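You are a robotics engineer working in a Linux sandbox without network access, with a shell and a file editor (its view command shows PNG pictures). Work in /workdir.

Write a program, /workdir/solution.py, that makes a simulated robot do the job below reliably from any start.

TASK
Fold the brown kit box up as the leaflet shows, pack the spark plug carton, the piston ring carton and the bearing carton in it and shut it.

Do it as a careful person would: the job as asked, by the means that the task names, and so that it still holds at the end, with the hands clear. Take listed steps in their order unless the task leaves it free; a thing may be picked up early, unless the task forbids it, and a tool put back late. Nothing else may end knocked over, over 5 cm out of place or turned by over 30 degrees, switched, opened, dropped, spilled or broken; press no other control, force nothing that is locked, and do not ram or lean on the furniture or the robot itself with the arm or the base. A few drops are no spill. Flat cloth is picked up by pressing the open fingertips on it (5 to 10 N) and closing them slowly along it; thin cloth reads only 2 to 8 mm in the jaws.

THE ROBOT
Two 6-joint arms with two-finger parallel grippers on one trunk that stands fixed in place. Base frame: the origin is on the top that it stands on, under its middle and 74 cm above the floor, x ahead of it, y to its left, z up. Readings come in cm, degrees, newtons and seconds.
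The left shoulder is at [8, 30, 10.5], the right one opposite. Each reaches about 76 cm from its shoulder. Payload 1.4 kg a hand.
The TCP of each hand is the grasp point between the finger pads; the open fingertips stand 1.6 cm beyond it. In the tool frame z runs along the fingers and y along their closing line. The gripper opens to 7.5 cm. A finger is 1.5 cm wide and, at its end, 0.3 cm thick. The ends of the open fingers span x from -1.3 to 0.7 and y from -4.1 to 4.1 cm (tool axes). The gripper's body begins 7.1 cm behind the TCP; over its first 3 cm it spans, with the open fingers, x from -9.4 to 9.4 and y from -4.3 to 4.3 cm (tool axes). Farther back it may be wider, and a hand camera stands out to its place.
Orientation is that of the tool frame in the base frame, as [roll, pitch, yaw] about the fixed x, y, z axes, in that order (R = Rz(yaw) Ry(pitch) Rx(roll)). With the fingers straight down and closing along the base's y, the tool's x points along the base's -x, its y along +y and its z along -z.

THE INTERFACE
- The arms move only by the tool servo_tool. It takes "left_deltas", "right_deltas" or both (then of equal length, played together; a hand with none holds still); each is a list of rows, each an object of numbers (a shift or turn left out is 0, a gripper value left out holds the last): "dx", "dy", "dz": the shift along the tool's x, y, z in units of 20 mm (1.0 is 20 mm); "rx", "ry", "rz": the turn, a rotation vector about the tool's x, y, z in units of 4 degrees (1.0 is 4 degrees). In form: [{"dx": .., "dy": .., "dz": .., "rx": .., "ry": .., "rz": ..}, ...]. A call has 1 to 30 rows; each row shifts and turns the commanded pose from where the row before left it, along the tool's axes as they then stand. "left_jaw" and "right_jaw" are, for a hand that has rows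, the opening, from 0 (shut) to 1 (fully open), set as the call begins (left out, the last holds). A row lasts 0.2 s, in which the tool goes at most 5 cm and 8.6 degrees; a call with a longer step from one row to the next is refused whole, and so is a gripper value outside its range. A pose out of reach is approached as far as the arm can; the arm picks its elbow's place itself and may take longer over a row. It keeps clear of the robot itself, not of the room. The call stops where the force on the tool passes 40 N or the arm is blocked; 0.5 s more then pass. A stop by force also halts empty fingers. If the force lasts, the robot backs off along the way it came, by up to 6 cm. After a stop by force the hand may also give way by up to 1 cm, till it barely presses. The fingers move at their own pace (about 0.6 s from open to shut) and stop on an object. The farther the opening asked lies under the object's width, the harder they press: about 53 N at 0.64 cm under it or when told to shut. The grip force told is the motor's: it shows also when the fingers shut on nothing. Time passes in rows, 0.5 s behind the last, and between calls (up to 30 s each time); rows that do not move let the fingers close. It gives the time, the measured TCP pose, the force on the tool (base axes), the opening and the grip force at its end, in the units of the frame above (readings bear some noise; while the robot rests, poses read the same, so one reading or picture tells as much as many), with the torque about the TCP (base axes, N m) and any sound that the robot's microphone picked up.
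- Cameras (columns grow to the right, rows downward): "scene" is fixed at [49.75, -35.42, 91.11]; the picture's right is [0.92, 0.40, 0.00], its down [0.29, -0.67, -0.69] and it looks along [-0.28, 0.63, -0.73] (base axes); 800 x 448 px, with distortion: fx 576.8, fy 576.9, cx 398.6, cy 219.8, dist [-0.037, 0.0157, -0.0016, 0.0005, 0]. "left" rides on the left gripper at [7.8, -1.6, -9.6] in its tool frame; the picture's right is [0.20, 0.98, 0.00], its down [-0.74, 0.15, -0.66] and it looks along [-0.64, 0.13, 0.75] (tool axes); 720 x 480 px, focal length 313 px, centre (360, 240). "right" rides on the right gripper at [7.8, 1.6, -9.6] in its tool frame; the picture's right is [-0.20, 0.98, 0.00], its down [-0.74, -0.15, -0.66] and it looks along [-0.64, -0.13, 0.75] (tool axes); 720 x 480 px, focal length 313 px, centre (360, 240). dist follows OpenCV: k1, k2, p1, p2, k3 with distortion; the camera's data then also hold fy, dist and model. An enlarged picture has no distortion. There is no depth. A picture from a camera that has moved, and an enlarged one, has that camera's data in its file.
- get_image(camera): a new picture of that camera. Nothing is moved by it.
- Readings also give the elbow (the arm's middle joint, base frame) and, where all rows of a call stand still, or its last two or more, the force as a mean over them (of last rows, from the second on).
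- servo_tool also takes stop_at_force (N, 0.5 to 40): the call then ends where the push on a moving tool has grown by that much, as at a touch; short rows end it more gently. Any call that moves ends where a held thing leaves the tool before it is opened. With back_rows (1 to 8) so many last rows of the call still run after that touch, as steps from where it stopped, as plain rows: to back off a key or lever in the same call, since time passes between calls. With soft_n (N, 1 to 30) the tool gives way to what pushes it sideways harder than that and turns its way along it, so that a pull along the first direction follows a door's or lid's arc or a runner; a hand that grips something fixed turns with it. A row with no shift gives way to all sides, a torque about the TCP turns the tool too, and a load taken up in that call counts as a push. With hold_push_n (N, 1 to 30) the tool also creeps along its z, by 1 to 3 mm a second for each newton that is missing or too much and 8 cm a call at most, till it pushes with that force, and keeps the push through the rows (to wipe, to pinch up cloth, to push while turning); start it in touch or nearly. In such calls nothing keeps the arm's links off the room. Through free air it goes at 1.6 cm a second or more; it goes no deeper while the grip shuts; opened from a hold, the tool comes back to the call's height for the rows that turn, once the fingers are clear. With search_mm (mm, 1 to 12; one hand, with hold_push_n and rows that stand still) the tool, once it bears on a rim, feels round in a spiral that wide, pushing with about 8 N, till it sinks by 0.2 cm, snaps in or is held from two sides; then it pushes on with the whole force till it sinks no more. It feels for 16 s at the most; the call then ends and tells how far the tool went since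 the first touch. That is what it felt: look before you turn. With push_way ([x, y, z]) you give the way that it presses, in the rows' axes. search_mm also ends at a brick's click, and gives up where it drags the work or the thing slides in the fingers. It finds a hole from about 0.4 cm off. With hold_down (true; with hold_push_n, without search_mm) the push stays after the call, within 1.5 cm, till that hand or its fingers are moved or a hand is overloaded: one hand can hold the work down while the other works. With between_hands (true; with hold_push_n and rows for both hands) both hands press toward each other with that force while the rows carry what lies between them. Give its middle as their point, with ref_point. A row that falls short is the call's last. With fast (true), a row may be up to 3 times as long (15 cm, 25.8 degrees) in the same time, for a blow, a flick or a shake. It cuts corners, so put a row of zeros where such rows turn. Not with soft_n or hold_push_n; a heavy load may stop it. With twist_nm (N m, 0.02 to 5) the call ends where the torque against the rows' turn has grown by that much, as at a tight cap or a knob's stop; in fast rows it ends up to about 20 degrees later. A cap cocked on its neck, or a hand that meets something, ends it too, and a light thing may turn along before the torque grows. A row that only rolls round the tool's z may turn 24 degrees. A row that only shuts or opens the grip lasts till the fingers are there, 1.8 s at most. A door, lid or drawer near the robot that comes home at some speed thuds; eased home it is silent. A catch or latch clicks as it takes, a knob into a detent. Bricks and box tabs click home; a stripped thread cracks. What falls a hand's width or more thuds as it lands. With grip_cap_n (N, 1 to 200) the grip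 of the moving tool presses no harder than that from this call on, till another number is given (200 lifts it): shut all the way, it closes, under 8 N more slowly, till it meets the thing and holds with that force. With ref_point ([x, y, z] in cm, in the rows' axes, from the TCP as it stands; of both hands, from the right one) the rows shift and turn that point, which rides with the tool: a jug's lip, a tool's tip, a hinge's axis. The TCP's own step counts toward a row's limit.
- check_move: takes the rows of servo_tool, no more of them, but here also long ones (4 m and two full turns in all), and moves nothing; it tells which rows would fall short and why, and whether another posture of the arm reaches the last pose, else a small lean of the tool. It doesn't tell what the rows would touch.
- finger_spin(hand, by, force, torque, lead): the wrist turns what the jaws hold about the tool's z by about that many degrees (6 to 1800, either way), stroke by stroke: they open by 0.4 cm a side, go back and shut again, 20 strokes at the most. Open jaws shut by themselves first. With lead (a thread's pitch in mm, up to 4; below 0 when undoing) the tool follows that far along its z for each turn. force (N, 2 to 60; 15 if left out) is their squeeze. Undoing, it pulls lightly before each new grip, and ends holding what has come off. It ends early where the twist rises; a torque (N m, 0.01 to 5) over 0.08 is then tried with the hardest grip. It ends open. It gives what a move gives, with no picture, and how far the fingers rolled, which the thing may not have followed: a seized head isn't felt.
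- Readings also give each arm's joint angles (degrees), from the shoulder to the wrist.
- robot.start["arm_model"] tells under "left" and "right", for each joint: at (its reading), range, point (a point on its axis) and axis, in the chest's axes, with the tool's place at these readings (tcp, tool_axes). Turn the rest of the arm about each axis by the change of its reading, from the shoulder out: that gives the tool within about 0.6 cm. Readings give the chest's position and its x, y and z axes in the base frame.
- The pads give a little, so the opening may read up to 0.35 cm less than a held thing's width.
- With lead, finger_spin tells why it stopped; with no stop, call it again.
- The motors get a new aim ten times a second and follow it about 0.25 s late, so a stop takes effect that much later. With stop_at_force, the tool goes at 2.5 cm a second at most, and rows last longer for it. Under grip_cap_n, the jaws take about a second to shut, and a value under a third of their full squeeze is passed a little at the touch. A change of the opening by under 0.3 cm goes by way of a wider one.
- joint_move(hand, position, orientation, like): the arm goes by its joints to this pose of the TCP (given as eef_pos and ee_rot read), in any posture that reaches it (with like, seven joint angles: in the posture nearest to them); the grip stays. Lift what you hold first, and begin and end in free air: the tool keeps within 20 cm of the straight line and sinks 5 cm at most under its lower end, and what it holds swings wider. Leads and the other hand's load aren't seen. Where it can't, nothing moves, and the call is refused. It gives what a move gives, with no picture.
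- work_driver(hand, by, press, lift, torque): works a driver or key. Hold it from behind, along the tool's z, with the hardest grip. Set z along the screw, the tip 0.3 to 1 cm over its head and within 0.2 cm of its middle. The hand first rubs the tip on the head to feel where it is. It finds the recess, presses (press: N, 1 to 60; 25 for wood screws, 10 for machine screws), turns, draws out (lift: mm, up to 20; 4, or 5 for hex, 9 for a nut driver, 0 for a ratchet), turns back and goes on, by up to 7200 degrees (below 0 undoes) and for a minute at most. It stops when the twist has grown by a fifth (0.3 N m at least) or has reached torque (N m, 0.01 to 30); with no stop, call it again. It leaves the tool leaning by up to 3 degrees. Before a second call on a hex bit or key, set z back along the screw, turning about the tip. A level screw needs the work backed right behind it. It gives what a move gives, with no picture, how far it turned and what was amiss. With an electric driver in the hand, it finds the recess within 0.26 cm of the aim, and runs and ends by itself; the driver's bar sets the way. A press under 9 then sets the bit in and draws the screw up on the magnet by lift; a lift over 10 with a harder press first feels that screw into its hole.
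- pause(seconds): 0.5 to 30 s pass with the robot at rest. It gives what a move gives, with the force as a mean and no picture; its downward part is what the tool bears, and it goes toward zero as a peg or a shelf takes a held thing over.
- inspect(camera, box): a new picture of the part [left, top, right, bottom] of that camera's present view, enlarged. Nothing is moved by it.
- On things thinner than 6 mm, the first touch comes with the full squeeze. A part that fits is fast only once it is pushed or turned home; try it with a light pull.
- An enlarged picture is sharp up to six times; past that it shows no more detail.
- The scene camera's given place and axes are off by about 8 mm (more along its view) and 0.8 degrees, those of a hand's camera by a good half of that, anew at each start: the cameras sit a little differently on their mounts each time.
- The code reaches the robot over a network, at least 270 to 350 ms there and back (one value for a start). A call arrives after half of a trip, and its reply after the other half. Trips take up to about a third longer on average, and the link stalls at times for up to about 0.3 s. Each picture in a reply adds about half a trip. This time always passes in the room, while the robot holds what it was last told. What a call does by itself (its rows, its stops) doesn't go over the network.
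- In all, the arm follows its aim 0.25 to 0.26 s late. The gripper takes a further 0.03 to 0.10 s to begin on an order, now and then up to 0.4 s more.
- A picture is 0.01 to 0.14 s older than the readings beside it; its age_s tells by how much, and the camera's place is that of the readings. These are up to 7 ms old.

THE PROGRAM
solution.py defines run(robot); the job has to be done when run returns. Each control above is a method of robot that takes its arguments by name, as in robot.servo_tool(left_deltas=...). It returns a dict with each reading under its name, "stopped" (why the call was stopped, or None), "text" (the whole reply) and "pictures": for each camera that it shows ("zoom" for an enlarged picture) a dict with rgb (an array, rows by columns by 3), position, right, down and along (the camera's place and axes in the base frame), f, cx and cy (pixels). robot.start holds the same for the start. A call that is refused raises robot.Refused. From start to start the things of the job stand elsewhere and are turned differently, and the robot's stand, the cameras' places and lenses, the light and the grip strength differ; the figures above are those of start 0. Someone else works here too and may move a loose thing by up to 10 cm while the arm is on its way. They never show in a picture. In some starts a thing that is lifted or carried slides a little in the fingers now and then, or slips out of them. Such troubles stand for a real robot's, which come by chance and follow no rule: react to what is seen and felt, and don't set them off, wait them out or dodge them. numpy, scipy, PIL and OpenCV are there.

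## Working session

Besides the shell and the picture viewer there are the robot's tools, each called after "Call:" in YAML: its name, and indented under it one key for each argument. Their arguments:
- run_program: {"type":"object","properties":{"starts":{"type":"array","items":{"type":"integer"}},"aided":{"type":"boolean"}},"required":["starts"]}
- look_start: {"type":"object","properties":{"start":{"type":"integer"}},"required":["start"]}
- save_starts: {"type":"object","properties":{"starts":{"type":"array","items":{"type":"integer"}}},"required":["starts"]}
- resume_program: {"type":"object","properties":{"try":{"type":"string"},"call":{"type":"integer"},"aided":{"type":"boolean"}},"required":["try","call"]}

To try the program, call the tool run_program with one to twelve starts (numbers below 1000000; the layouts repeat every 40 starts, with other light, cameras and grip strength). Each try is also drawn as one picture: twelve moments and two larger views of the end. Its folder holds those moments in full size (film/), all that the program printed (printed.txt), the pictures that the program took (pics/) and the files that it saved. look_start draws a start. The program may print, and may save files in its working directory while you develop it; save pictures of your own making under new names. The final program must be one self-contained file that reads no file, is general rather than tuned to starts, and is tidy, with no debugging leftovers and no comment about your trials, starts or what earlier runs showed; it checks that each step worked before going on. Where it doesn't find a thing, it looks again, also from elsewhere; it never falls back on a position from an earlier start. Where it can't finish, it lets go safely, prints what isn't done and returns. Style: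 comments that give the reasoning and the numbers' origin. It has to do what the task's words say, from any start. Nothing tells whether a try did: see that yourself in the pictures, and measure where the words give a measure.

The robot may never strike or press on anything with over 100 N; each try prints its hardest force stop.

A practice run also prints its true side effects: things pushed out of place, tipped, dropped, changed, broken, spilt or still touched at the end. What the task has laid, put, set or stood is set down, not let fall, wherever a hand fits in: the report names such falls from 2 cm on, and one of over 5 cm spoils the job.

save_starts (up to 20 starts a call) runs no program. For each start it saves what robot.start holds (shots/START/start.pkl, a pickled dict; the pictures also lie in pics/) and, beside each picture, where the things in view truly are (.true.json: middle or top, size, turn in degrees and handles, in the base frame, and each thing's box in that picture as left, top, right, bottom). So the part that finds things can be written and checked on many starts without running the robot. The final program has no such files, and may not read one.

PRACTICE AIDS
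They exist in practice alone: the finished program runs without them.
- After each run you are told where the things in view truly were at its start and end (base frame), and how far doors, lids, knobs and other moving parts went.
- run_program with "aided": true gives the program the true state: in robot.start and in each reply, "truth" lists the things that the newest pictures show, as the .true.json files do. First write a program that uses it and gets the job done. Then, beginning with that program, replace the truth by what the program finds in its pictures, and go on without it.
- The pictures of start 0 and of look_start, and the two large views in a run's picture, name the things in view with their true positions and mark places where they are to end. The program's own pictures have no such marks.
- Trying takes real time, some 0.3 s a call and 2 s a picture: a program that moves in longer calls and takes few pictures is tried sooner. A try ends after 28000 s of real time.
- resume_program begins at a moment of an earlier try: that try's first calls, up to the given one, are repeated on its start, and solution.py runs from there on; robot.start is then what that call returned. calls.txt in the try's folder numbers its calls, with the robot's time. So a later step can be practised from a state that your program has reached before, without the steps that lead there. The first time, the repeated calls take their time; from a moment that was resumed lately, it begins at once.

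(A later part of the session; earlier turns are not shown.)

```bash
cd /workdir && cat src/f_job.py && cat tt.py && cat ed.py
```

```text
# ---------------------------------------------------------------- the job

FLIPS = (1, -1)
ORIGIN = (0, 0, 0)
# A script, the ways to put the hands to the box for it, and the angles that it should leave.
Task = namedtuple("Task", "script ways outcome")
AMPLE = 3.5  # room that still suffices when the box comes to lie 2 cm or 5 degrees off
# The pole and the arms' feet; only flat card passes under them.
POSTS = vec((0, 0), *choices([5], (-36, -30, -24, 24, 30, 36)))
# Where each carton goes on the box's floor, and the heading along which the jaws close there. All keep
# 1 cm or more from one another and from where the lid's wings and flap come down.
BERTHS = {"spark plug carton": (0, 3.6, 90), "piston ring carton": (-3.4, -1.4, 0), "bearing carton": (3.5, -1.1, 0)}


def frames_of(places):
    x, y, yaw = np.reshape(places, (-1, 3)).T
    return np.array([[cos(yaw), -sin(yaw), 0 * x, x], [sin(yaw), cos(yaw), 0 * x, y],
                     [0 * x, 0 * x, 1 + 0 * x, 0 * x], [0 * x, 0 * x, 0 * x, 1 + 0 * x]]).transpose(2, 0, 1)


def is_near(place, goal, distance, turn):
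    return np.hypot(*(goal - place)[:2]) < distance and abs(wrap(goal[2] - place[2])) < turn


def holds(tilts, spots):
    """The ways to put a hand to a thing, the plainest first."""
    return [(hand, flip, tilt, spot) for tilt, spot, hand, flip in choices(tilts, spots, HANDS, FLIPS)]


def facing(tilts, *more):
    """The ways for a hand to work on the end of the box that faces its arm, camera and fingers pointing outward."""
    return [(hand, SIDE[hand], -tilt * SIDE[hand], *rest) for tilt, *rest, hand in choices(tilts, *more, HANDS)]


def roomiest(script, ways, frame=np.eye(4), *card):
    """The first way to play a script that has ample room, else the one with the most; and that room."""
    best = (ways[0], -np.inf)
    for way in ways:
        if (room := script_room(script(*way), [frame], *card)[0]) > best[1]:
            best = (way, room)
        if room > 2.5:
            break
    return best


def slide_way(thing, goal, turn, low, high):
    """Places that lead a thing to goal, drawn in where it would reach beyond the least or the greatest x and y."""
    shift = (goal - thing.place)[:2]
    way = thing.place + np.linspace(0, 1, 3 + int(np.hypot(*shift) / 4 + abs(turn) / 10))[:, None] * (*shift, turn)
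    reach = frames_of(way)[:, :2, :3] @ np.vstack(thing.at(ORIGIN).pieces()).T
    way[1:-1, :2] = np.clip(way[:, :2], low - reach.min(2), high - reach.max(2))[1:-1]
    return way


def tray_way(tray, goal):
    return slide_way(tray, goal, wrap(goal[2] - tray.place[2]), (12, -99), (FAR_LIMIT, 99))


def drag_ways(box, places):
    """A pressed panel resists being turned, the less the farther it slides meanwhile. So the best spots
    for the fingertips are those with the longest way; they must also be clear of edges that stand up."""
    spots = vec(*choices((-8.5, 8.5), (-7, 0, 7)), *choices((-7, 7), [20]), *choices([0], (-12, 0, 10, 17, 24)))
    spots = spots[np.linalg.norm(spots[:, None] - box.standing()[:, :2], axis=2).min(1, initial=99) > 9.5]
    tracks = frames_of(places)[:, :2] @ np.insert(spots, [2, 2], (0, 1), 1).T
    lengths = np.linalg.norm(np.diff(tracks[:8], axis=0), axis=1).sum(0)
    order = [index for index in np.argsort(-lengths) if lengths[index] > 0.4 * lengths.max()]
    return [way for spot in spots[order] for way in holds((0, 15, -15), [tuple(spot)])]


def attempts(count, complaint):
    """Counts the tries at a step, and gives up with the complaint if the loop is not left before they run out."""
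    yield from range(count)
    raise Trouble(complaint)


def edge_spots(name):
    """Where along its crease a panel has a straight edge for the fingers, clear of the inner wall's tabs."""
    reach = 0.5 if "wing" in name else 1.8 if name == "inner wall" else 3
    return 0, -reach, reach


def pinching(name):
    return Task(partial(pinch_up, name=name), holds((0, -10, 10), edge_spots(name)), {name: 24})


def creasing(name, top, rest):
    """A side that is folded far over bends its ears back against the bench."""
    ears = {ear: -18 for ear in FOLDS if PANELS[ear][0] == name and top > 135}
    ways = holds((0, -12, 12, -20, 20) + (-27, 27) * (name in WINGS and top > 135), edge_spots(name))
    return Task(partial(crease_over, name=name, top=top), ways, {name: rest, **ears})


def setting(name, angle, rest):
    return Task(partial(set_wall, name=name, angle=angle), holds((0, 20, -20, 35, -35), [0]), {name: rest})


class Job:
    """The steps of the job. It keeps what was last seen of each thing, and how often each way to do a task failed."""

    def __init__(self, arms, eyes):
        self.arms, self.eyes = arms, eyes
        self.box = self.tray = self.tray_home = self.cartons = self.tray_hand = None
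        self.wary, self.failures = True, Counter()

    # ------------------------------------------------------------ looking and acting

    def look(self, *outcomes, places=()):
        """Finds the box after a step that should have left it with one of these sets of angles,
        or at one of these places."""
        guesses = [*map(self.box.folded, outcomes), *map(self.box.at, places), self.box]
        self.keep_above(guesses)
        self.box = self.eyes.find_box(guesses, outcomes[0] if outcomes else ())
        self.keep_above([self.box])

    def keep_above(self, boxes):
        self.arms.safe_height = max(9, *(box.edge_points()[:, 2].max() + 2.5 for box in boxes))

    def fix_angles(self, angles):
        """From now on these creases are held by the box itself, so their angles need not be seen."""
        self.eyes.locked.update(angles)
        self.box = self.box.folded(angles)

    def check_unmoved(self, hand):
        """Someone may have moved the box while the hand was on its way. After an alarm it is looked for
        with care, so the next check is left out."""
        self.wary = not self.wary or self.eyes.glance(hand, self.box) is not None
        if not self.wary:
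            raise Trouble("the box is no longer where it was")

    def play(self, steps, frame=np.eye(4), away=HANDS, check=False):
        """Plays steps in a frame; the hands that are away travel there first. Tells whether all went through."""
        arms, away, leader = self.arms, set(away), steps[0].hand
        aims = [postures(step.aims, [frame], step.hand)[0] if step.aims else [] for step in steps]
        try:
            if away:
                own = np.vstack([q for step, q in zip(steps, aims) if step.hand == leader and step.aims])
                gap = arms_gap({leader: own, OTHER[leader]: arms.posture(OTHER[leader])}).min()
                if gap < 5 or arms.route(leader, tool_pose(own[0], leader))[1] < 1:
                    arms.park(OTHER[leader])
            for step, q in zip(steps, aims):
                hand = step.hand
                way = [tool_pose(each, hand) for each in q]
                if hand in away:
                    away.remove(hand)
                    arms.travel(hand, way[0], step.jaw)
                    if check and hand == leader:
                        self.check_unmoved(hand)
                arms.move(hand, way, step.jaw, step.grip, step.step, still=step.still)
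                if step.exact:
                    arms.settle(hand)
        except Trouble as trouble:
            print("Backing off:", trouble)
            arms.back_off()
            return False
        return True

    def untried(self, ways, purpose):
        """The ways that have failed least at this."""
        least = min(self.failures[way, purpose] for way in ways)
        return [way for way in ways if self.failures[way, purpose] == least]

    def work(self, task, *other_outcomes):
        """Does a task in the best of its ways, and looks at what came of it. Tells whether it was played to its end."""
        purpose = tuple(task.outcome.items())
        way = self.make_room(task._replace(ways=self.untried(task.ways, purpose)))
        played = self.play(task.script(self.box.at(ORIGIN), *way), self.box.frame, check=True)
        self.look(task.outcome, *other_outcomes)
        short = any(self.box.angles[name] < 0.75 * angle for name, angle in task.outcome.items() if angle > 20)
        self.failures[way, purpose] += self.wary and (short or not played)
        return played

    def slide(self, script, ways, places, check=True):
        """Slides a thing through as many of these places as one hold lasts. Gives where it may have got to."""
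        ways = self.untried(ways, "slide")
        for count in np.unique(np.geomspace(2, len(places), 8).round().astype(int))[::-1]:
            sliding = partial(script, frames=frames_of(places[:count]))
            way, room = roomiest(sliding, ways)
            if room > 1.5:
                break
        if self.play(sliding(*way), check=check):
            return places[[count - 1]]
        self.failures[way, "slide"] += 1
        return places[[count // 2, count - 1]]

    # ------------------------------------------------------------ making room

    def clear_at(self, box, places, margin, slack=0):
        """Whether the box would lie clear of the robot and the leaflet at each place, and by margin of the tray."""
        outline = box.at(ORIGIN).edge_points()[::6]
        points = np.einsum("fij,nj->fni", frames_of(places)[:, :3], np.insert(outline, 3, 1, 1))
        at_post = ((np.linalg.norm(points[:, :, None, :2] - POSTS, axis=3).min(2) < 7 - min(slack, 2))
                   & (outline[:, 2] > 0.7))
        return ~((self.tray.distance(points) < margin) | at_post | (points[..., 0] > FAR_LIMIT + min(slack, 1))).any(1)

    def box_way(self, goal, turn):
        """Places that lead the box to goal, 2.5 cm clear of the tray."""
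        side = SIDE[self.tray_hand]
        near, far = sorted((side * (min(side * self.tray.pieces()[0][:, 1]) - 2.5), -99 * side))
        return slide_way(self.box, goal, turn, (-8, near), (FAR_LIMIT - 0.1, far))

    def way_to(self, goal):
        """The better of the two ways round to goal, after the count of its places that are not clear."""
        turn = wrap(goal[2] - self.box.place[2])
        turns = [turn] + [turn - np.copysign(360, turn)] * int(abs(turn) > 120)
        ways = [self.box_way(goal, turn) for turn in turns]
        return min(((np.sum(~self.clear_at(self.box, way, 1)[2:]), way) for way in ways), key=first)

    def move_box(self, goal):
        """Slides the box by a side that stands, or else under the fingertips, for as long as it comes nearer."""
        for attempt in range(8):
            before, box, places = self.box.place, self.box.at(ORIGIN), self.way_to(goal)[1]
            if walls := [name for name in SIDES if box.angles[name] > 50]:
                ends = self.slide(partial(slide_box, box), holds((0, 20, -20), walls), places)
            else:
                ends = self.slide(drag, drag_ways(box, places), places)
            self.look(places=ends)
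            if is_near(self.box.place, goal, 3, 7) or len(ends) == 1 and is_near(self.box.place, before, 0.7, 2):
                return

    def move_tray(self, goal):
        """Slides the tray by its rim, taken where the fingers are clear of the cartons. Those ride along."""
        for attempt in range(6):
            if is_near(self.tray.place, goal, 2, 8):
                return
            tray = self.tray
            cartons = np.vstack([carton.pieces(7)[0] for carton in self.cartons.values()])
            ways = holds((0, 12, -12), choices((6.3, -6.3), (0, -7, 7), [0]) + choices([0], (12.3, -12.3), [90]))
            rooms = [finger_room(slide_tray(*way, [tray.frame] * 2)[1].aims[0].pose, 3.2, cartons) for way in ways]
            ways = [way for way, room in zip(ways, rooms) if room >= min(0.6, np.median(rooms))]
            end = self.slide(slide_tray, ways, tray_way(tray, goal), check=False)[0]
            self.tray = self.eyes.find_block(tray.at(end))
            for name, carton in self.cartons.items():
                if tray.distance(carton.frame[:3, 3]) < 0:
                    self.cartons[name] = carton.at(place_of(self.tray.frame @ np.linalg.inv(tray.frame) @ carton.frame))
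        if not is_near(self.tray.place, goal, 4, 20):
            raise Trouble("the tray does not go where it should")

    def rooms_at(self, box, task, places):
        """The room that the best way to do a task has, with the box at each of these places."""
        rooms = np.zeros(len(places))
        for way in task.ways:
            short = rooms < AMPLE
            room = script_room(task.script(box, *way), frames_of(places[short]), box.standing(task.outcome))
            rooms[short] = np.maximum(rooms[short], room)
        return rooms

    def station(self, tasks, around):
        """The place for the box that gives the arms most room for one task after another, and lies nearest."""
        boxes = list(itertools.accumulate((task.outcome for task in tasks), Box.folded, initial=self.box.at(ORIGIN)))
        places = vec(*choices(range(16, 35, 2), range(-24, 25, 2), range(-180, 180, 8)))
        costs = np.hypot(*(places - around).T[:2]) / 40 + abs(wrap(places[:, 2] - around[2])) / 120
        best = (-np.inf, self.box.place)
        for near in np.array_split(np.argsort(costs), 20):
            if best[0] > AMPLE - costs[near[0]]:
                break
            near = near[np.all([self.clear_at(box, places[near], 4.5) for box in boxes], 0)]
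            worth = AMPLE - costs[near]
            for box, task in zip(boxes, tasks):
                near, worth = near[worth > best[0]], worth[worth > best[0]]
                worth = np.minimum(worth, self.rooms_at(box, task, places[near]) - costs[near])
            for index in np.argsort(-worth)[:4]:
                place = places[near[index]]
                best = max(best, (worth[index] - self.way_to(place)[0] / 2, place), key=first)
        return best[1]

    def make_room(self, task):
        """The best way to do a task, after moving the box to where the arms have room for it."""
        for attempt in range(6):
            box = self.box.at(ORIGIN)
            way, room = roomiest(partial(task.script, box), task.ways, self.box.frame, box.standing(task.outcome))
            if room > 1.5 / (1 + attempt) and self.clear_at(box, [self.box.place], 3.5 / (1 + attempt), attempt)[0]:
                return way
            if not is_near(self.box.place, goal := self.station([task], self.box.place), 1.2, 2.5):
                self.move_box(goal)
        raise Trouble("there is no room for the arms")

    # ------------------------------------------------------------ the steps

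    def clear_bench(self):
        """The hands can work together only in the middle, so the tray is slid aside for the while,
        crosswise before one arm. That arm gets the box's front, which is the shorter end."""
        self.box, self.tray, self.cartons = self.eyes.find_all()
        self.tray_hand = "left" if self.tray.place[1] > self.box.place[1] else "right"
< truncated lines 286-312 >
...  if self.box.angles[name] > min(rest - 5, 84) - 2 * attempt:
                return

    def far_first(self, names):
        """The arms have most room at the side of the box that is turned away from them."""
        return sorted(names, key=lambda name: -self.box.crease(name)[0, 3])

    def set_side(self, name, least, most):
        """A crease rests anywhere within some 10 degrees, and springs back by 3 from where it is led."""
        now = self.box.angles[name]
        if not least <= now <= most:
            angle = most + 1 if now < least else most - 5
            self.work(setting(name, angle, most - 2))

    def raise_sides(self):
        for side in self.far_first(SIDES):
            self.fold_panel(side, 155, 89)
            # The inner wall's edge can be pinched up only while there is little in the hand's way.
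            self.lift_edge("inner wall")

    def fold_ear(self, name, top):
        """The side leans out a little meanwhile, so that the ear swings in clear of the floor.
        One that springs back too far is bent farther the next time."""
        side, ways = PANELS[name][0], choices(HANDS, FLIPS, (20, 35, 50))
        for attempt in attempts(5, f"the {name} does not stay in"):
            self.set_side(side, 76, 86)
            self.work(Task(partial(wipe_ear, name=name, top=top), ways, {side: 82, name: 92}))
            if self.box.angles[name] > 87 - 3 * attempt:
                return
            top += 3 * (self.box.angles[name] > 70)

    def fold_ears(self):
        for (end, top), side in choices((("back", 146), ("front", 144)), HANDS):
            self.fold_ear(f"{side} {end} ear", top)

    def crease_front(self):
        """Creases the front wall, then its top. The top is too narrow for its angle to be seen, and an inner wall
        that is folded instead looks much the same; so only a fold that was played through and is then seen counts."""
        inner = max(18, self.box.angles["inner wall"] - 10)
        led, creased = (dict(zip(FRONT, angles)) for angles in ((45, 5, inner), (25, 62, 12)))
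        for attempt in attempts(8, "the front wall and its top do not stay folded"):
            if self.box.angles["front wall"] < 30:
                self.lift_edge("inner wall")
                self.work(Task(lead_front, facing((10, 0, 20)), led))
            elif self.work(Task(crease_top, holds((0, 10, -10, 20, -20), (0, -2, 2)), creased)):
                if self.box.angles["wall top"] + self.box.angles["inner wall"] > 55:
                    return

    def lock_front(self):
        """Rolls the front wall over the ears. The sides must stand square by then, or the ears stick up
        under the wall top. A click tells that the tabs are in."""
        sprung, locked = (dict(zip(FRONT, angles)) for angles in ((52, 63, 30), (89.5, 84, 95)))
        self.crease_front()
        for attempt in attempts(7, "the inner wall's tabs do not click into their slots"):
            for name in self.far_first(SIDES) if self.box.angles["front wall"] <= 80 else ():
                self.set_side(name, 88, 93)
            self.arms.heard = ""
            self.work(Task(roll_front, facing((10, 0, 20)), locked), sprung)
            if "click" in self.arms.heard and self.box.angles["front wall"] > 80:
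                self.fix_angles({**locked, **dict.fromkeys((*SIDES, "left front ear", "right front ear"), 90.3)})
                return

    def plan_transfer(self, name):
        """A hand, its holds at the carton and at the berth, and the carton's width between the jaws."""
        carton, berth = self.cartons[name], self.box.frame @ planar(*BERTHS[name])
        edges = self.box.edge_points()
        around = np.vstack([edges[edges[:, 2] > 1]]
                           + [self.cartons[other].pieces(7)[0] for other in BERTHS if other != name])
        plans = []
        for hand, flip, tilt, axis, turn in choices(HANDS, FLIPS, (0, 15, -15, 30, -30), (0, 1), (0, 180)):
            width = carton.size[axis]
            ends = [Hold(carton.frame @ planar(0, 0, 90 * axis), flip, tilt),
                    Hold(berth @ planar(0, 0, turn), flip, tilt)]
            if width < OPEN - 1.5:
                room = script_room(take(hand, ends[0], OPEN) + lay(hand, ends[1], OPEN), [np.eye(4)])[0]
                fingers = [min(1, finger_room(hold.at(0, 0, 0.5).pose, width + wider, around))
                           for hold, wider in zip(ends, (2, 1))]
                plans.append((min(room, 1.5) + min(room, 4) / 8 + sum(fingers) - abs(tilt) / 100, hand, *ends, width))
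        return max(plans, key=first)[1:]

    def transfer(self, name):
        """Takes a carton to its berth. Tells whether it was still in the jaws when they laid it down."""
        arms, carton = self.arms, self.cartons[name]
        hand, source, berth, width = self.plan_transfer(name)
        # From just above it the camera sees the carton best, and whether it is still there.
        found = self.play(take(hand, source, OPEN)[:1]) and spot([self.eyes.picture(hand)], carton, 3, 0.3)
        if not found:
            return False
        source.frame = found.frame @ np.linalg.inv(carton.frame) @ source.frame
        if not self.play(take(hand, source, width + 2.2)[1:], away=()) or arms.opening(hand) < 1.2:
            return False
        opening = arms.opening(hand) + 1.1
        self.play([Step(hand, [berth.at(0, 0, arms.safe_height)])])
        self.wary = not self.wary or self.eyes.glance(hand, self.box) is not None
        if arms.opening(hand) < 1.2:
            return False
        if not self.wary:
            self.play(lay(hand, source, opening))
            return False
        self.cartons[name] = found.at(place_of(berth.frame @ np.linalg.inv(source.frame) @ found.frame))
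        steps = lay(hand, berth, opening)
        held = self.play(steps[:2], away=()) and arms.opening(hand) > 1.2
        return self.play(steps[2:], away=()) and held

    def is_packed(self, carton):
        """The wings come down 8.4 cm from the middle, the flap 5.6 cm before it, and the back ears stand 6.4 behind."""
        x, y, _ = apply(np.linalg.inv(self.box.frame), carton.pieces()[0]).T
        return max(abs(x)) < 7.8 and min(y) > -5.1 and max(y) < 5.8

    def pack(self, name):
        """Goes on till the carton has been laid down and is then seen where it should lie."""
        laid = False
        for attempt in range(9):
            self.cartons[name] = self.eyes.find_block(self.cartons[name])
            if laid and self.is_packed(self.cartons[name]):
                return
            self.look()
            laid = self.transfer(name)
        if not self.is_packed(self.eyes.find_block(self.cartons[name])):
            raise Trouble("it does not come to lie in the box")

    def fold_lid_edges(self):
        """The wings must rest at over 90 degrees to pass inside the sides. The flap is folded less, since it is its
        spring against the front wall that keeps the lid shut; it is lifted first, while no wing is in the way."""
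        self.lift_edge("lid flap")
        for name in self.far_first(WINGS):
            self.fold_panel(name, 158, 93)
        self.fold_panel("lid flap", 112, 52)
        self.check_wings()
        self.lift_back()

    def lift_back(self, level=0):
        """Level is the height of what lies on the box's floor where the other hand holds it down."""
        for attempt in attempts(5, "the back wall does not come off the bench"):
            if self.box.crease("lid flap")[2, 3] > 3.2 - attempt / 4:
                return
            self.work(Task(partial(crease_back, level=level), facing((35, 20), FLIPS, (25, 15)), LAID))

    def check_wings(self):
        """Looks at each wing afresh, and folds it again if it stands out too far to enter the box."""
        for name in WINGS:
            self.look({name: self.box.angles[name]})
            if self.box.angles[name] < 80:
                self.fold_panel(name, 158, 93)
            if self.box.angles[name] < 90:
                self.work(setting(name, 115, 92))

    def swing_lid(self):
        """Raises the lid and, if it is then seen where it should be, closes it. A wing that
        lands on a side stops the lid at 41 degrees, and the box slides 3 cm instead."""
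        way = self.make_room(Task(shut_lid, self.untried(facing((20, 35), (0, 20, -20)), "shut"), RAISED))
        self.failures[way, "shut"] += 1
        if self.play(raise_lid(self.box.at(ORIGIN), *way), self.box.frame, check=True):
            raised = self.box.folded(RAISED)
            blocked = raised.folded({"lid": 41}).at(place_of(raised.frame @ planar(0, -3, 0)))
            self.box = self.eyes.glance(OTHER[way[0]], raised, blocked, self.box, names=["lid"]) or raised
            if self.box.angles["back wall"] > 70:
                free = self.box.angles["lid"] > 50
                steps = close_lid(self.box.at(ORIGIN), *way[:3]) if free else lower_lid(*way[:3])
                self.play(steps, self.box.frame, away=())

    def shut(self):
        """Back wall and lid add up to 180 degrees when the lid lies level; it must do so with the hands off it."""
        shut, *sprung = (dict(zip(BACK, angles))
                         for angles in ((88, 95, 85), (85, 64, 70), (45, 20, 65), (45, 42, 45), (5, 20, 60)))
        self.look({name: self.box.angles[name] for name in BACK})
        for attempt in attempts(6, "the lid does not stay shut"):
            if self.box.angles["back wall"] + self.box.angles["lid"] > 162:  # the flap's edge is inside
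                self.work(Task(press_lid, choices(HANDS, FLIPS, (0, 20, -20)), shut))
            else:
                if attempt > 1:
                    self.check_wings()
                self.lift_back(level=CARTONS["spark plug carton"].size[2])
                self.swing_lid()
                self.look(shut, *sprung)
            if self.box.angles["back wall"] + self.box.angles["lid"] > 176:
                self.fix_angles({**shut, **dict.fromkeys(WINGS, 92)})
                return

    def return_tray(self):
        """Pushes the shut box out of the tray's way, if need be, and slides the tray back to where it stood."""
        if self.tray_home is None:
            return
        self.tray = self.eyes.find_block(self.tray)
        way = [self.tray.at(place) for place in tray_way(self.tray, self.tray_home)]
        for attempt in range(4):
            places = self.box.place - np.arange(0, 50, 2)[:, None] * Y * SIDE[self.tray_hand]
            gaps = vec(*(min(tray.distance(self.box.at(place).edge_points()).min() for tray in way)
                         for place in places))
            if gaps[0] > 3:
                break
            self.look(places=self.slide(shove, choices(HANDS, FLIPS), places[:np.argmax(gaps > 5) + 1]))
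        self.move_tray(self.tray_home)

    def steps(self):
        return [("find the things and make room", self.clear_bench),
                ("raise the sides", self.raise_sides),
                ("fold the ears in", self.fold_ears),
                ("roll the front wall over and lock it", self.lock_front),
                ("fold the lid's wings and flap", self.fold_lid_edges),
                *((f"pack the {name}", partial(self.pack, name)) for name in BERTHS),
                ("shut the lid", self.shut),
                ("put the tray back", self.return_tray)]
import pickle,sys,multiprocessing as mp
from tv import *
cv2.setNumThreads(1)
S=pickle.load(open('x/tset.pkl','rb'))
def mk(s):
    if 'camera' not in s: return view(s['file'],grey('runs/061_start129',s['file'][:-4].split('_')[-1]))
    v=View.__new__(View); v.lens=Lens.__new__(Lens); vars(v.lens).update(s['lens']); v.camera=s['camera']; v.grey=s['grey']; v.colours={}
    v.free=np.unpackbits(s['free']).reshape(480,720); v.rgb=cv2.GaussianBlur(cv2.imread(s['file'])[...,::-1].astype('f4'),(0,0),.8); return v
S+=[dict(tag='129:'+n,file=glob.glob(f'runs/061_start129/pics/{n}_*.png')[0],true=vec(26.4,19,93),spot=2) for n in '831 834 836 855 857'.split()]
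def parts(v):
    b=(v.rgb+3)/v.grey; red,green,blue=np.moveaxis(b/b.sum(2,keepdims=True),2,0)
    glare = ramp(v.rgb[..., 0], max(np.percentile(v.rgb[..., 0], 97), 235) - 8, 6)
    signs = [np.maximum(ramp(red - blue, 0.06, 0.03), np.minimum(glare, 0.4)),ramp(np.minimum(red, 2 * green - red) - blue, 0.085, 0.04),ramp(np.minimum(blue - red, 2 * (blue - green)), 0.05, 0.03),ramp(green - np.maximum(red, blue), 0.035, 0.02)]
    return np.float32(v.free*(np.max(signs,0)<0)),np.log(v.rgb.sum(2)+10),cv2.blur(green,(7,7)),signs[0]
def black(v,P,g=100,mid=.45,wid=.2,l=.3,lim=40,close=0,cart=0,top=0):
    plain,lum,green,brown=P; near=cv2.resize(np.uint8(v.lens.rays()@v.camera[:3,:3].T@(v.camera[2,3],0,lim-v.camera[0,3])<0),(720,480)); m=np.uint8(plain*near)
    tone=l*lum+g*green; bench=cv2.mean(tone,m*(tone>cv2.mean(tone,m)[0]-.1))[0]
    sign=np.where(plain,ramp(bench-tone,mid,wid),-.3*brown); sign=np.minimum(sign,near+top)
    if close: sign=cv2.morphologyEx(sign,cv2.MORPH_CLOSE,np.ones((9,9)))
    return np.float32(sign*v.free)
V=[eval('dict(%s)'%a) for a in sys.argv[1:]]
def one(s):
    v=mk(s);P=parts(v);o=[]
    for k in V:
        v.colours['black']=black(v,P,**k)
        f,_=next(locate([v],TRAY.at(s['true']+(2,-2,4)),14,np.arange(-90,91,10),.4)); f,sc=next(locate([v],f,1.5,np.arange(-12,13,1.5),.15)); d=f.place-s['true']
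        # false alarm: the best score well away from the tray
        fa=max([0]+[b for a,b in itertools.islice(locate([v],TRAY.at(s['true']),19,np.arange(-90,90,15),.6),12) if np.hypot(*(a.place-s['true'])[:2])>14])
        drop=sc-max(next(locate([v],f.at(place_of(f.frame@planar(*w,0))),0,vec(0),.15))[1] for w in ((2,0),(-2,0),(0,2),(0,-2))); o.append((sc,np.hypot(*d[:2]),abs(wrap(d[2],180)),fa,drop))
    return o
if __name__=='__main__':
    with mp.Pool(2) as p: R=np.array(p.map(one,S))
    sp=np.array([s['spot'] for s in S])
    for k,r in zip(V,R.transpose(1,0,2)):
        ok=r[:,0]>.42; bad=(r[:,1]>1.7)|(r[:,2]>6); m=(sp==1)|np.array([s.get('vis',0)>.9 for s in S])
        print(k,'score pct',np.percentile(r[m,0],(2,10,25,50)).round(2),'accepted %d/%d spot %d/%d'%(ok[m].sum(),m.sum(),ok[sp==1].sum(),(sp==1).sum()),'bad',bad[m].sum(),'acc.bad',[(S[i]['tag'],*r[i,[0,1,4]].round(2).tolist()) for i in np.flatnonzero(ok&bad&m)],'err',np.percentile(r[ok&m,1],(50,90)).round(2),np.percentile(r[ok&m,2],(50,90)).round(1),'false',np.sort(r[:,3])[-3:].round(2),'drop',np.percentile(r[ok&(sp==1),4],(5,10,25,50)).round(3),'129',r[sp==2,0].round(2))
def sub(f,a,b):
    f=f if '/' in f or '.' in f else __import__('glob').glob(f'/workdir/src/{f}_*.py')[0]
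    t=open(f).read();assert t.count(a)==1,(f,a,t.count(a));open(f,'w').write(t.replace(a,b))
def put(f,a,b,new):
    f=f if '/' in f or '.' in f else __import__('glob').glob(f'/workdir/src/{f}_*.py')[0]
    t=open(f).read();assert t.count(a)==1,(f,a,t.count(a));i=t.index(a);j=t.index(b,i) if b else len(t);open(f,'w').write(t[:i]+new+t[j:])
```

```bash
cd /workdir && cat src/a_arm.py
```

```text
"""Folds the brown kit box up, packs the three cartons and shuts the lid.

The hands' cameras match a hinged model of the box to its edges, which gives its place and the angle of every
crease. Each fold is a short script in the box's frame. It is played where the arms have room for it, if need be
after sliding the box there, and is then checked by sight and repeated as needed. The joints are soft, so a force
is had by aiming beyond the point of touch.

Lengths are in cm, angles in degrees, forces in N. A pose is a 4 x 4 matrix.
"""
import itertools
import re
from collections import Counter, namedtuple
from contextlib import suppress
from functools import cached_property, partial

import cv2
import numpy as np
from scipy import ndimage
from scipy.spatial.transform import Rotation

# ---------------------------------------------------------------- geometry

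X, Y, Z = np.eye(3)


def vec(*values):
    return np.array(values, float)


def choices(*lists):
    return list(itertools.product(*lists))


def first(values):
    return values[0]


def rot(axis, angle):
    return cv2.Rodrigues(np.radians(angle) * np.asarray(axis, float))[0]


def pose(axes=np.eye(3), place=(0, 0, 0)):
    T = np.eye(4)
    T[:3, :3], T[:3, 3] = axes, place
    return T


def planar(x, y, yaw):
    return pose(rot(Z, yaw), (x, y, 0))


def place_of(T):
    return vec(T[0, 3], T[1, 3], atan2(T[1, 0], T[0, 0]))


def misplaced(error):
    """The pose for a shift and a rotation vector."""
    return pose(rot(error[3:], 1), error[:3])


def apply(T, points):
    return np.asarray(points, float) @ T[:3, :3].T + T[:3, 3]


def wrap(angle, period=360):
    return (angle + period / 2) % period - period / 2


def turn_vector(A, B):
    """The turn from pose A to pose B, about A's axes."""
    return Rotation.from_matrix(A[:3, :3].T @ B[:3, :3]).as_rotvec(degrees=True)


def between(A, B, share):
    return pose(A[:3, :3] @ rot(turn_vector(A, B), share), A[:3, 3] + share * (B[:3, 3] - A[:3, 3]))


def sin(angle):
    return np.sin(np.radians(angle))


def cos(angle):
    return np.cos(np.radians(angle))


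def atan2(y, x):
    return np.degrees(np.arctan2(y, x))


# ---------------------------------------------------------------- the arms

HANDS = ("left", "right")
SIDE = {"left": 1, "right": -1}
OTHER = {"left": "right", "right": "left"}
TIP = 1.6  # from the TCP to the fingertips
OPEN = 7.5
# The work keeps to this side of x = 44: farther out the bench ends, or the leaflet leans back.
FAR_LIMIT = 44

# Link lengths and joint ranges as robot.start["arm_model"] gives them. Both arms
# are written with the left arm's signs; the third of the seven readings never moves.
UPPER_ARM, FOREARM, FOREARM_KINK, WRIST, HAND_Z, HAND_X = 26.4, 25.23, 13.76, 7.4, 16.6, 4.4
JOINT_MIN = vec(-148, -88, 2, -88, 2, -118)
JOINT_MAX = vec(173, 118, 175, 88, 178, 118)
# N m per radian: the ratio of the torque readings to the joints' distance from their aim.
STIFFNESS = vec(80, 80, 80, 10, 10, 10)
# How far friction keeps each joint behind its aim in free air.
FRICTION_LAG = vec(0.2, 0.6, 0.4, 0.4, 0.4, 0.25)


def arm_root(hand):
    return vec(6, 30 * SIDE[hand], 10.5)


def joints(T, hand):
    """Joint angles for a TCP pose, or for many. Out of reach, the elbow comes out straight."""
    T = np.asarray(T)
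    wrist = T[..., :3, :] @ vec(-HAND_X, 0, -HAND_Z, 1) - arm_root(hand)
    heading = atan2(wrist[..., 1], wrist[..., 0])
    # The parts of the tool's three axes that point away from the root, across that and up.
    ahead, aside, up = np.moveaxis(T[..., :3, :3], (-2, -1), (0, 1))
    out, across = cos(heading) * ahead + sin(heading) * aside, cos(heading) * aside - sin(heading) * ahead
    pitch = atan2(out[2], -up[2])
    swing = atan2(across[2], np.hypot(out[2], up[2]))
    unrolled = -cos(pitch) * out - sin(pitch) * up
    roll = atan2(unrolled[1], unrolled[0])
    far, high = np.hypot(wrist[..., 0], wrist[..., 1]) - 2 - WRIST * sin(pitch), wrist[..., 2] + WRIST * cos(pitch)
    bend = (far ** 2 + high ** 2 - UPPER_ARM ** 2 - FOREARM ** 2) / (2 * UPPER_ARM * FOREARM)
    bend = np.degrees(np.arccos(np.clip(bend, -1, 1)))
    shoulder = atan2(far, high) - atan2(FOREARM * sin(bend), UPPER_ARM + FOREARM * cos(bend))
    elbow, side = bend + FOREARM_KINK, SIDE[hand]
    return np.stack([-side * heading, shoulder, elbow, 180 - pitch - shoulder - elbow,
                     90 + side * swing, side * roll], -1)


def link_frames(q, hand):
    """Frames (n, 7, 3, 4) of the root and the six links; mirror images for the right arm."""
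    q = np.atleast_2d(q)[:, :, None]
    out, across = cos(q[:, 0]) * X - sin(q[:, 0]) * Y, sin(q[:, 0]) * X + cos(q[:, 0]) * Y

    def tilted(angle):
        return sin(angle) * out + cos(angle) * Z

    upper, fore, last = np.cumsum(q[:, 1:4], 1).transpose(1, 0, 2)
    root = arm_root("left") + 0 * out
    shoulder = root + 2 * out
    elbow = shoulder + UPPER_ARM * tilted(upper)
    knuckle = elbow + FOREARM * tilted(fore - FOREARM_KINK)
    wrist = knuckle + WRIST * tilted(last)
    z = sin(q[:, 4]) * tilted(last) - cos(q[:, 4]) * across
    unrolled = tilted(last + 90)
    x = cos(q[:, 5]) * unrolled - sin(q[:, 5]) * np.cross(z, unrolled)
    links = [(X + 0 * out, Z + 0 * out, root), (out, Z + 0 * out, root),
             (tilted(upper + 90), tilted(upper), shoulder), (tilted(fore + 90), tilted(fore), elbow),
             (unrolled, tilted(last), knuckle), (unrolled, z, wrist), (x, z, wrist + HAND_Z * z + HAND_X * x)]
    frames = np.stack([np.stack([a, np.cross(c, a), c, p], 2) for a, c, p in links], 1)
    frames[:, :, 1] *= SIDE[hand]
    return frames


def tool_pose(q, hand):
    frame = link_frames(q, hand)[0, 6]
    return pose(frame[:, :3] * (1, SIDE[hand], 1), frame[:, 3])


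def sag(q):
    """How far the arm's weight bends the joints beyond their readings; fitted to pictures of the flat blank."""
    lever = sin(q[1:4].sum())
    return vec(0, 0.5 * sin(q[1]), 0.3 * lever, 0.8 * lever, 0.4 * cos(q[4]), 0)


def true_pose(q, errors, hand):
    """The TCP for read joint angles, given the errors of the six joints' zeros and of the root's place."""
    return misplaced(errors[6:12]) @ tool_pose(q + errors[:6] + sag(q), hand)


def reading_for(T, errors, hand):
    """The joint readings that put the TCP truly at T."""
    q = joints(np.linalg.inv(misplaced(errors[6:12])) @ T, hand) - errors[:6]
    return q - sag(q)


def give(q, hand, force, point):
    """How far the aim must lie beyond the postures q for the soft joints to push with force at a point of the tool."""
    point = np.c_[np.atleast_2d(point) * (1, SIDE[hand], 1), np.ones(len(q))]
    places = [np.einsum("nij,nj->ni", link_frames(q + nudge, hand)[:, 6], point) for nudge in (0, *0.01 * np.eye(6))]
    torques = np.stack([((place - places[0]) / 100 / np.radians(0.01) * force).sum(1) for place in places[1:]], 1)
    return np.degrees(torques / STIFFNESS)


# Balls (link, x, y, z, radius) that wrap both arms' feet, the pole between them, one arm, its hand and camera
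# and, last, its open fingers. Their sizes are fitted to where check_move says that the arm meets the robot.
BALLS = np.array(
    [(0, 0, y + aside, -7.3, 4.7 if aside else 6) for y, aside in choices((0, -60), (0, 7.3, -7.3))]
    + [(0, -6, -30, z - 10.5, 5 if z < 9 else 2.5) for z in range(4, 50, 4)] + [(0, 0, -60, 0, 7), (1, 1, 0, -0.3, 6)]
    + [(2, 0, 0, z, 4) for z in (0, 5, 10, 15, 20)] + [(2, 0, y, 26.4, 4) for y in (-1.5, 1.5)]
    + [(3, -3, 0, 2, 4)] + [(3, -6, 0, z, 3.2) for z in (6, 10, 14, 18)]
    + [(3, -6, y, 24.5, 3.2) for y in (-1.3, 1.3)]
    + [(4, 0, 0, 2, 3.2), (4, -4, 0, 3.5, 3), (4, -7, 0, 7.4, 3.2), (4, -4, 0, 7.4, 3.2)]
    + [(5, 0, 0, 0, 3.3), (5, 0, 0, 3, 3.2), (6, -4.4, 0, -11, 3.4)]
    + [(6, x, y, -8.6, 2.3) for x in (-7.5, -4, -0.5) for y in (-2.3, 2.3)]
    + [(6, 8.5, -2, -11, 2.1), (6, 4, -1, -12, 1.5)]
    + [(6, -2.5, y, -5.5, 2.2) for y in (-4, 4)] + [(6, 0, 0, 0, 1)]
    + [(6, x, y * side, z, radius) for side in (-1, 1)
       for x, y, z, radius in ((-0.7, 3.8, -0.2, 1.1), (-0.6, 4.6, -4.4, 1.5), (-7.2, 4.1, -6.5, 2.4))], float)
BALL_LINK, BALL_RADIUS = BALLS[:, 0].astype(int), BALLS[:, 4]
SPREAD = np.arange(len(BALLS)) >= len(BALLS) - 6
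BULKY = (BALL_LINK > 2) & ((BALL_LINK < 6) | (BALLS[:, 3] < -7))  # from the forearm to the fingers' roots
ARM_BALLS, BODY_BALLS = BALL_LINK > 1, BALL_LINK < 3
# The distance at which two balls touch, for the pairs that count: an arm's hand against its own root and upper
# arm, all of it against the rest of the robot. Where the hands work together, their scripts keep the fingers apart.
TOUCH = np.add.outer(BALL_RADIUS, BALL_RADIUS)
OWN_TOUCH = np.where((BALL_LINK[:, None] > 4) | (BALLS[:, 2] < -20), TOUCH, -99)[ARM_BALLS][:, BODY_BALLS]
ARMS_TOUCH = np.where((np.minimum.outer(BALL_LINK, BALL_LINK) > 3) & (SPREAD | SPREAD[:, None]),
                      -99, TOUCH)[ARM_BALLS][:, ARM_BALLS]


def ball_centres(q, hand):
    return (link_frames(q, hand)[:, BALL_LINK] @ np.insert(BALLS[:, 1:4, None], 3, 1, 1))[..., 0]


def least_gap(these, those, touch):
    """For each posture the least distance between two sets of points, less that at which each pair touches."""
    squares = (these ** 2).sum(2)[:, :, None] + (those ** 2).sum(2)[:, None] - 2 * these @ those.transpose(0, 2, 1)
    return (np.sqrt(abs(squares)) - touch).min((1, 2), initial=99)


def own_room(q, hand, only_aimed=False):
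    """For each posture the least room, in cm, to the joints' stops (4 degrees count 1), to full stretch,
    to the robot itself and, if the arm really gets there, to what stands round the work."""
    q = np.atleast_2d(q)
    bend = q[:, 2] - FOREARM_KINK
    slack = UPPER_ARM + FOREARM - np.hypot(UPPER_ARM + FOREARM * cos(bend), FOREARM * sin(bend))
    room = np.minimum(np.minimum(q - JOINT_MIN, JOINT_MAX - q).min(1) / 4, slack)
    fit = room > 0
    centres = ball_centres(q[fit], hand)
    own = least_gap(centres[:, ARM_BALLS], centres[:, BODY_BALLS], OWN_TOUCH)
    beyond = FAR_LIMIT + 3.5 + 0.6 * centres[..., 2] - centres[..., 0] - BALL_RADIUS
    above = 5 * (centres[..., 2] - BALL_RADIUS + 1)[:, BULKY]  # heights are known much better than the rest
    room[fit] = np.minimum(room[fit], own if only_aimed else np.c_[own, beyond, above].min(1))
    return room


def arms_gap(q):
    """The gap between the two arms, less 1 cm for their corners; q gives each one posture, or one for every moment."""
    return least_gap(*(ball_centres(q[hand], hand)[:, ARM_BALLS] for hand in HANDS), ARMS_TOUCH) - 1


def wrist_gap(q, hand, points):
    """For each posture the gap between the wrist, with the gripper's body and the camera, and its own set of points."""
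    wrist = BULKY & (BALL_LINK > 3)
    return least_gap(points, ball_centres(q, hand)[:, wrist], BALL_RADIUS[wrist])


def finger_room(T, opening, points):
    """How far the nearest point lies outside the fingers. They are wedges,
    straight on the camera's side and slanted on the other."""
    x, y, z = apply(np.linalg.inv(T), points).T
    back, outside = TIP - z, abs(y) - opening / 2
    return np.max([-back, x - 0.7, -0.7 * (x + 0.6 + 0.9 * back), -outside, outside - 0.3 - 0.25 * back], 0).min()
```

```bash
cd /workdir && cat src/c_rig.py
```

```text
# ---------------------------------------------------------------- moving


class Trouble(Exception):
    """A move that did not go as planned; the step may be tried again."""


def wrist_terms(T, hand):
    """Bearing, distance and height of the fingertips from the arm's root; the wrist's pitch, swing and roll."""
    q, tip = joints(T, hand), apply(T, TIP * Z) - arm_root(hand) * (1, 1, 0)
    return vec(-SIDE[hand] * atan2(tip[1], tip[0]), np.hypot(*tip[:2]), tip[2], 180 - q[1:4].sum(), q[4], q[5])


def from_wrist_terms(terms, hand):
    """The pose for wrist_terms. High up the wrist cannot point down, so the fingers tip outward as needed."""
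    bearing, distance, height, pitch, swing, roll = terms
    for pitch in pitch + np.arange(0, 90, 2):
        frames = link_frames(vec(0, 0, 90, 90 - pitch, swing, roll), "left")[0]
        aside = (frames[6] @ vec(0, 0, TIP, 1) - frames[5, :, 3])[1]
        heading = bearing + np.degrees(np.arcsin(np.clip(aside / distance, -1, 1)))
        axes = tool_pose(vec(heading, 0, 90, 90 - pitch, swing, roll), hand)[:3, :3]
        tip = arm_root(hand) * (1, 1, 0) + vec(distance * cos(bearing), -SIDE[hand] * distance * sin(bearing), height)
        T = pose(axes, tip - TIP * axes[:, 2])
        if joints(T, hand)[3] < JOINT_MAX[3] - 6:
            break
    return T


def parked(hand):
    return from_wrist_terms(vec(-10, 28, 15, 10, 90, 0), hand)


def row_shares(A, B, opening, step, turn):
    """The shares of the way from A to B at which its rows end. The fingertips go down to the bench
    at 2 cm a second; at 5 the bump alone can pass the 40 N that stop a move."""
    shares = np.linspace(0, 1, 41)
    start, end = (apply(T, TIP * Z)[2] - abs(T[2, 1]) * opening / 2 for T in (A, B))
    landing = -np.diff(np.clip(start + shares * (end - start), -0.7, 1.4)) / 0.4
    plain = max(np.linalg.norm((B - A)[:3, 3]) / step, np.linalg.norm(turn_vector(A, B)) / turn, 0.1)
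    rows = np.cumsum([0, *np.maximum(plain * np.diff(shares), landing)])
    return np.interp(np.linspace(0, rows[-1], int(rows[-1]) + 2)[1:], rows, shares)


def detours():
    """Bulges for a way in wrist terms, the smallest first."""
    bulges = np.random.default_rng(0).uniform((-45, -10, 0, -25, -30, -40), (20, 14, 10, 30, 30, 40), (60, 6))
    return bulges * np.linspace(0, 1, 60)[:, None] ** 0.5


class Arms:
    """Moves the hands through true poses. For each arm it keeps the errors of its readings, the joint readings that it
    aims at, the lead that makes up for friction, and the pose that the rows sent so far add up to."""

    def __init__(self, robot):
        self.robot, self.reply = robot, robot.start
        self.errors = {hand: np.zeros(12) for hand in HANDS}
        self.aim = {hand: self.read_joints(hand) for hand in HANDS}
        self.sent = {hand: tool_pose(self.aim[hand], hand) for hand in HANDS}
        self.lead = {hand: np.zeros(6) for hand in HANDS}
        self.gains = {hand: [] for hand in HANDS}
        self.shut = dict.fromkeys(HANDS, False)
        self.heard = ""
        self.safe_height = 9

    def read_joints(self, hand):
        axes = Rotation.from_euler("xyz", self.reply[hand + "_ee_rot"], degrees=True).as_matrix()
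        return joints(pose(axes, self.reply[hand + "_eef_pos"]), hand)

    def posture(self, hand):
        return joints(self.pose(hand), hand)

    def pose(self, hand):
        return true_pose(self.read_joints(hand), self.errors[hand], hand)

    def aimed(self, hand):
        return true_pose(self.aim[hand], self.errors[hand], hand)

    def opening(self, hand):
        return self.reply[hand + "_opening"]

    def height(self, hand):
        return apply(self.pose(hand), TIP * Z)[2]

    def move(self, hand, way=(), jaw=None, grip=None, step=3.0, turn=7.0, still=0):
        """Leads a hand through a list of poses, by step cm and turn degrees a row at most.
        Jaw is the opening in cm, set as the move begins."""
        way, path = [self.aimed(hand), *(way or [self.aimed(hand)])], []
        for A, B in zip(way, way[1:]):
            path += [between(A, B, share) for share in row_shares(A, B, self.opening(hand), step, turn)]
        path += path[-1:] * still
        orders = {"grip_cap_n": grip} if grip else {}
        if jaw is not None:
            # Jaws that let go open wider than what they hold, also if that is thicker than expected.
            least = self.opening(hand) + 1 if jaw and self.shut[hand] else 0
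            orders[hand + "_jaw"], self.shut[hand] = float(min(max(jaw, least) / OPEN, 1)), not jaw
        while path:
            self.reply = self.robot.servo_tool(**orders, **{hand + "_deltas": [self.row(hand, T) for T in path[:30]]})
            self.heard += self.reply["text"]
            stopped = self.reply["stopped"] or "out of reach" in self.reply["text"] and "a pose was out of reach"
            path = path[self.carry_on(stopped, OTHER[hand]) if stopped else 30:]

    def carry_on(self, stopped, resting):
        """Any stop lets both hands go slack where they are. Card that folds in the jaws can pass for a thing
        that left them; then the resting hand takes up its load again and the move goes on. Gives the rows done."""
        aim = self.aimed(resting)
        for hand in HANDS:
            busy = abs(self.aim[hand] - self.read_joints(hand)).max() > 1.2 or hand != resting
            self.gains[hand] = [1 / count for count in range(1, 7)] if busy else []
            self.aim[hand], self.lead[hand] = self.read_joints(hand), np.zeros(6)
            self.sent[hand] = tool_pose(self.aim[hand], hand)
        if "left the tool" not in stopped:
            raise Trouble(stopped)
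        self.move(resting, [aim])
        row = re.search(r"row (\d+)", stopped)
        return int(row[1]) - 1 if row else 30

    def row(self, hand, T):
        """The next row toward T. Each joint's aim leads by its friction lag, the way it last went."""
        q = reading_for(T, self.errors[hand], hand)
        change = np.clip(2 * (q - self.aim[hand]), -FRICTION_LAG, FRICTION_LAG)
        limit = np.maximum(FRICTION_LAG, abs(self.lead[hand]) - abs(q - self.aim[hand]) / 30)
        self.lead[hand] = np.clip(self.lead[hand] + change, -limit, limit)
        self.aim[hand], last = q, self.sent[hand]
        goal = tool_pose(np.clip(q + self.lead[hand], JOINT_MIN + 1, JOINT_MAX - 1), hand)
        shift, turn = last[:3, :3].T @ (goal - last)[:3, 3], turn_vector(last, goal)
        # A row may go 5 cm and 8.6 degrees; what is over is made up in the next.
        shift, turn = shift / max(1, np.linalg.norm(shift) / 4.9), turn / max(1, np.linalg.norm(turn) / 8.5)
        self.sent[hand] = last @ pose(rot(turn, 1), shift)
        return dict(zip(("dx", "dy", "dz", "rx", "ry", "rz"), map(float, (*shift / 2, *turn / 4))))

    def settle(self, hand):
        """Friction varies, and leaves the fingers some 3 mm off. This leads each joint on by what it lacks."""
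        for attempt in range(2):
            if np.linalg.norm((self.aimed(hand) - self.pose(hand))[:3, 3]) < 0.15:
                return
            miss, lead = self.aim[hand] - self.read_joints(hand), self.lead[hand]
            needed = np.sign(miss) * np.clip((lead + miss) * np.sign(miss), 0.7 * FRICTION_LAG, 1.5)
            self.lead[hand] = np.where(abs(miss) > 0.08, needed, lead)
            self.move(hand)

    def route(self, hand, goal):
        """A way to goal, or to over it, with the fingertips at a safe height;
        and the room that it leaves to the robot and the other arm."""
        start, end = wrist_terms(self.aimed(hand), hand), wrist_terms(goal, hand)
        other = self.posture(OTHER[hand])
        best = (-np.inf, None)
        for bulge in detours():
            count = 3 + int(max((abs(end - start) + 3 * abs(bulge)) * (2, 3, 1, 1, 1, 1))) // 18
            way = []
            for share in np.linspace(0, 1, count):
                terms = start + share * (end - start)
                terms[2] = max(terms[2], self.safe_height)
                way.append(from_wrist_terms(terms + sin(180 * share) * bulge, hand))
            q = np.array([joints(T, hand) for T in way])
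            rooms = np.minimum(own_room(q, hand), arms_gap({hand: q, OTHER[hand]: other}))
            # No way can have more room than its ends.
            room = rooms.min() + max(0, 1.5 - min(rooms[[0, -1]]))
            if room > best[0] + 0.2:
                best = (room, way)
            if room > 1.4:
                break
        return best[1], best[0]

    def travel(self, hand, goal, jaw=None):
        way, room = self.route(hand, goal)
        if room < 0:
            raise Trouble(f"the {hand} hand has no free way")
        self.move(hand, way, jaw, step=4.5, turn=8)
        if self.gains[hand]:
            self.recover_command(hand, self.gains[hand].pop(0))

    def recover_command(self, hand, gain):
        """Rows start from the robot's commanded pose. A stop sets that to where the hand is just then, which may be
        1.5 cm from where it is read afterwards. At rest in free air the reading shows it again, but for friction."""
        self.move(hand)
        lag = np.clip(self.lead[hand], -FRICTION_LAG, FRICTION_LAG)
        self.sent[hand] = between(self.sent[hand], tool_pose(self.read_joints(hand) + lag, hand), gain)

    def park(self, hand):
        if abs(joints(parked(hand), hand) - self.posture(hand)).max() > 5:
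            self.travel(hand, parked(hand))

    def back_off(self):
        """Opens the jaws a little and draws each low hand out along its fingers, or else straight up."""
        for hand in HANDS:
            T, opening = self.pose(hand), max(3, self.opening(hand) + 1)
            for way in (Z - 4 * T[:3, 2], 5 * Z) if self.height(hand) < self.safe_height else ():
                goal = pose(place=way) @ T
                with suppress(Trouble):
                    self.move(hand, [goal], opening, step=0.8)
                    break
```

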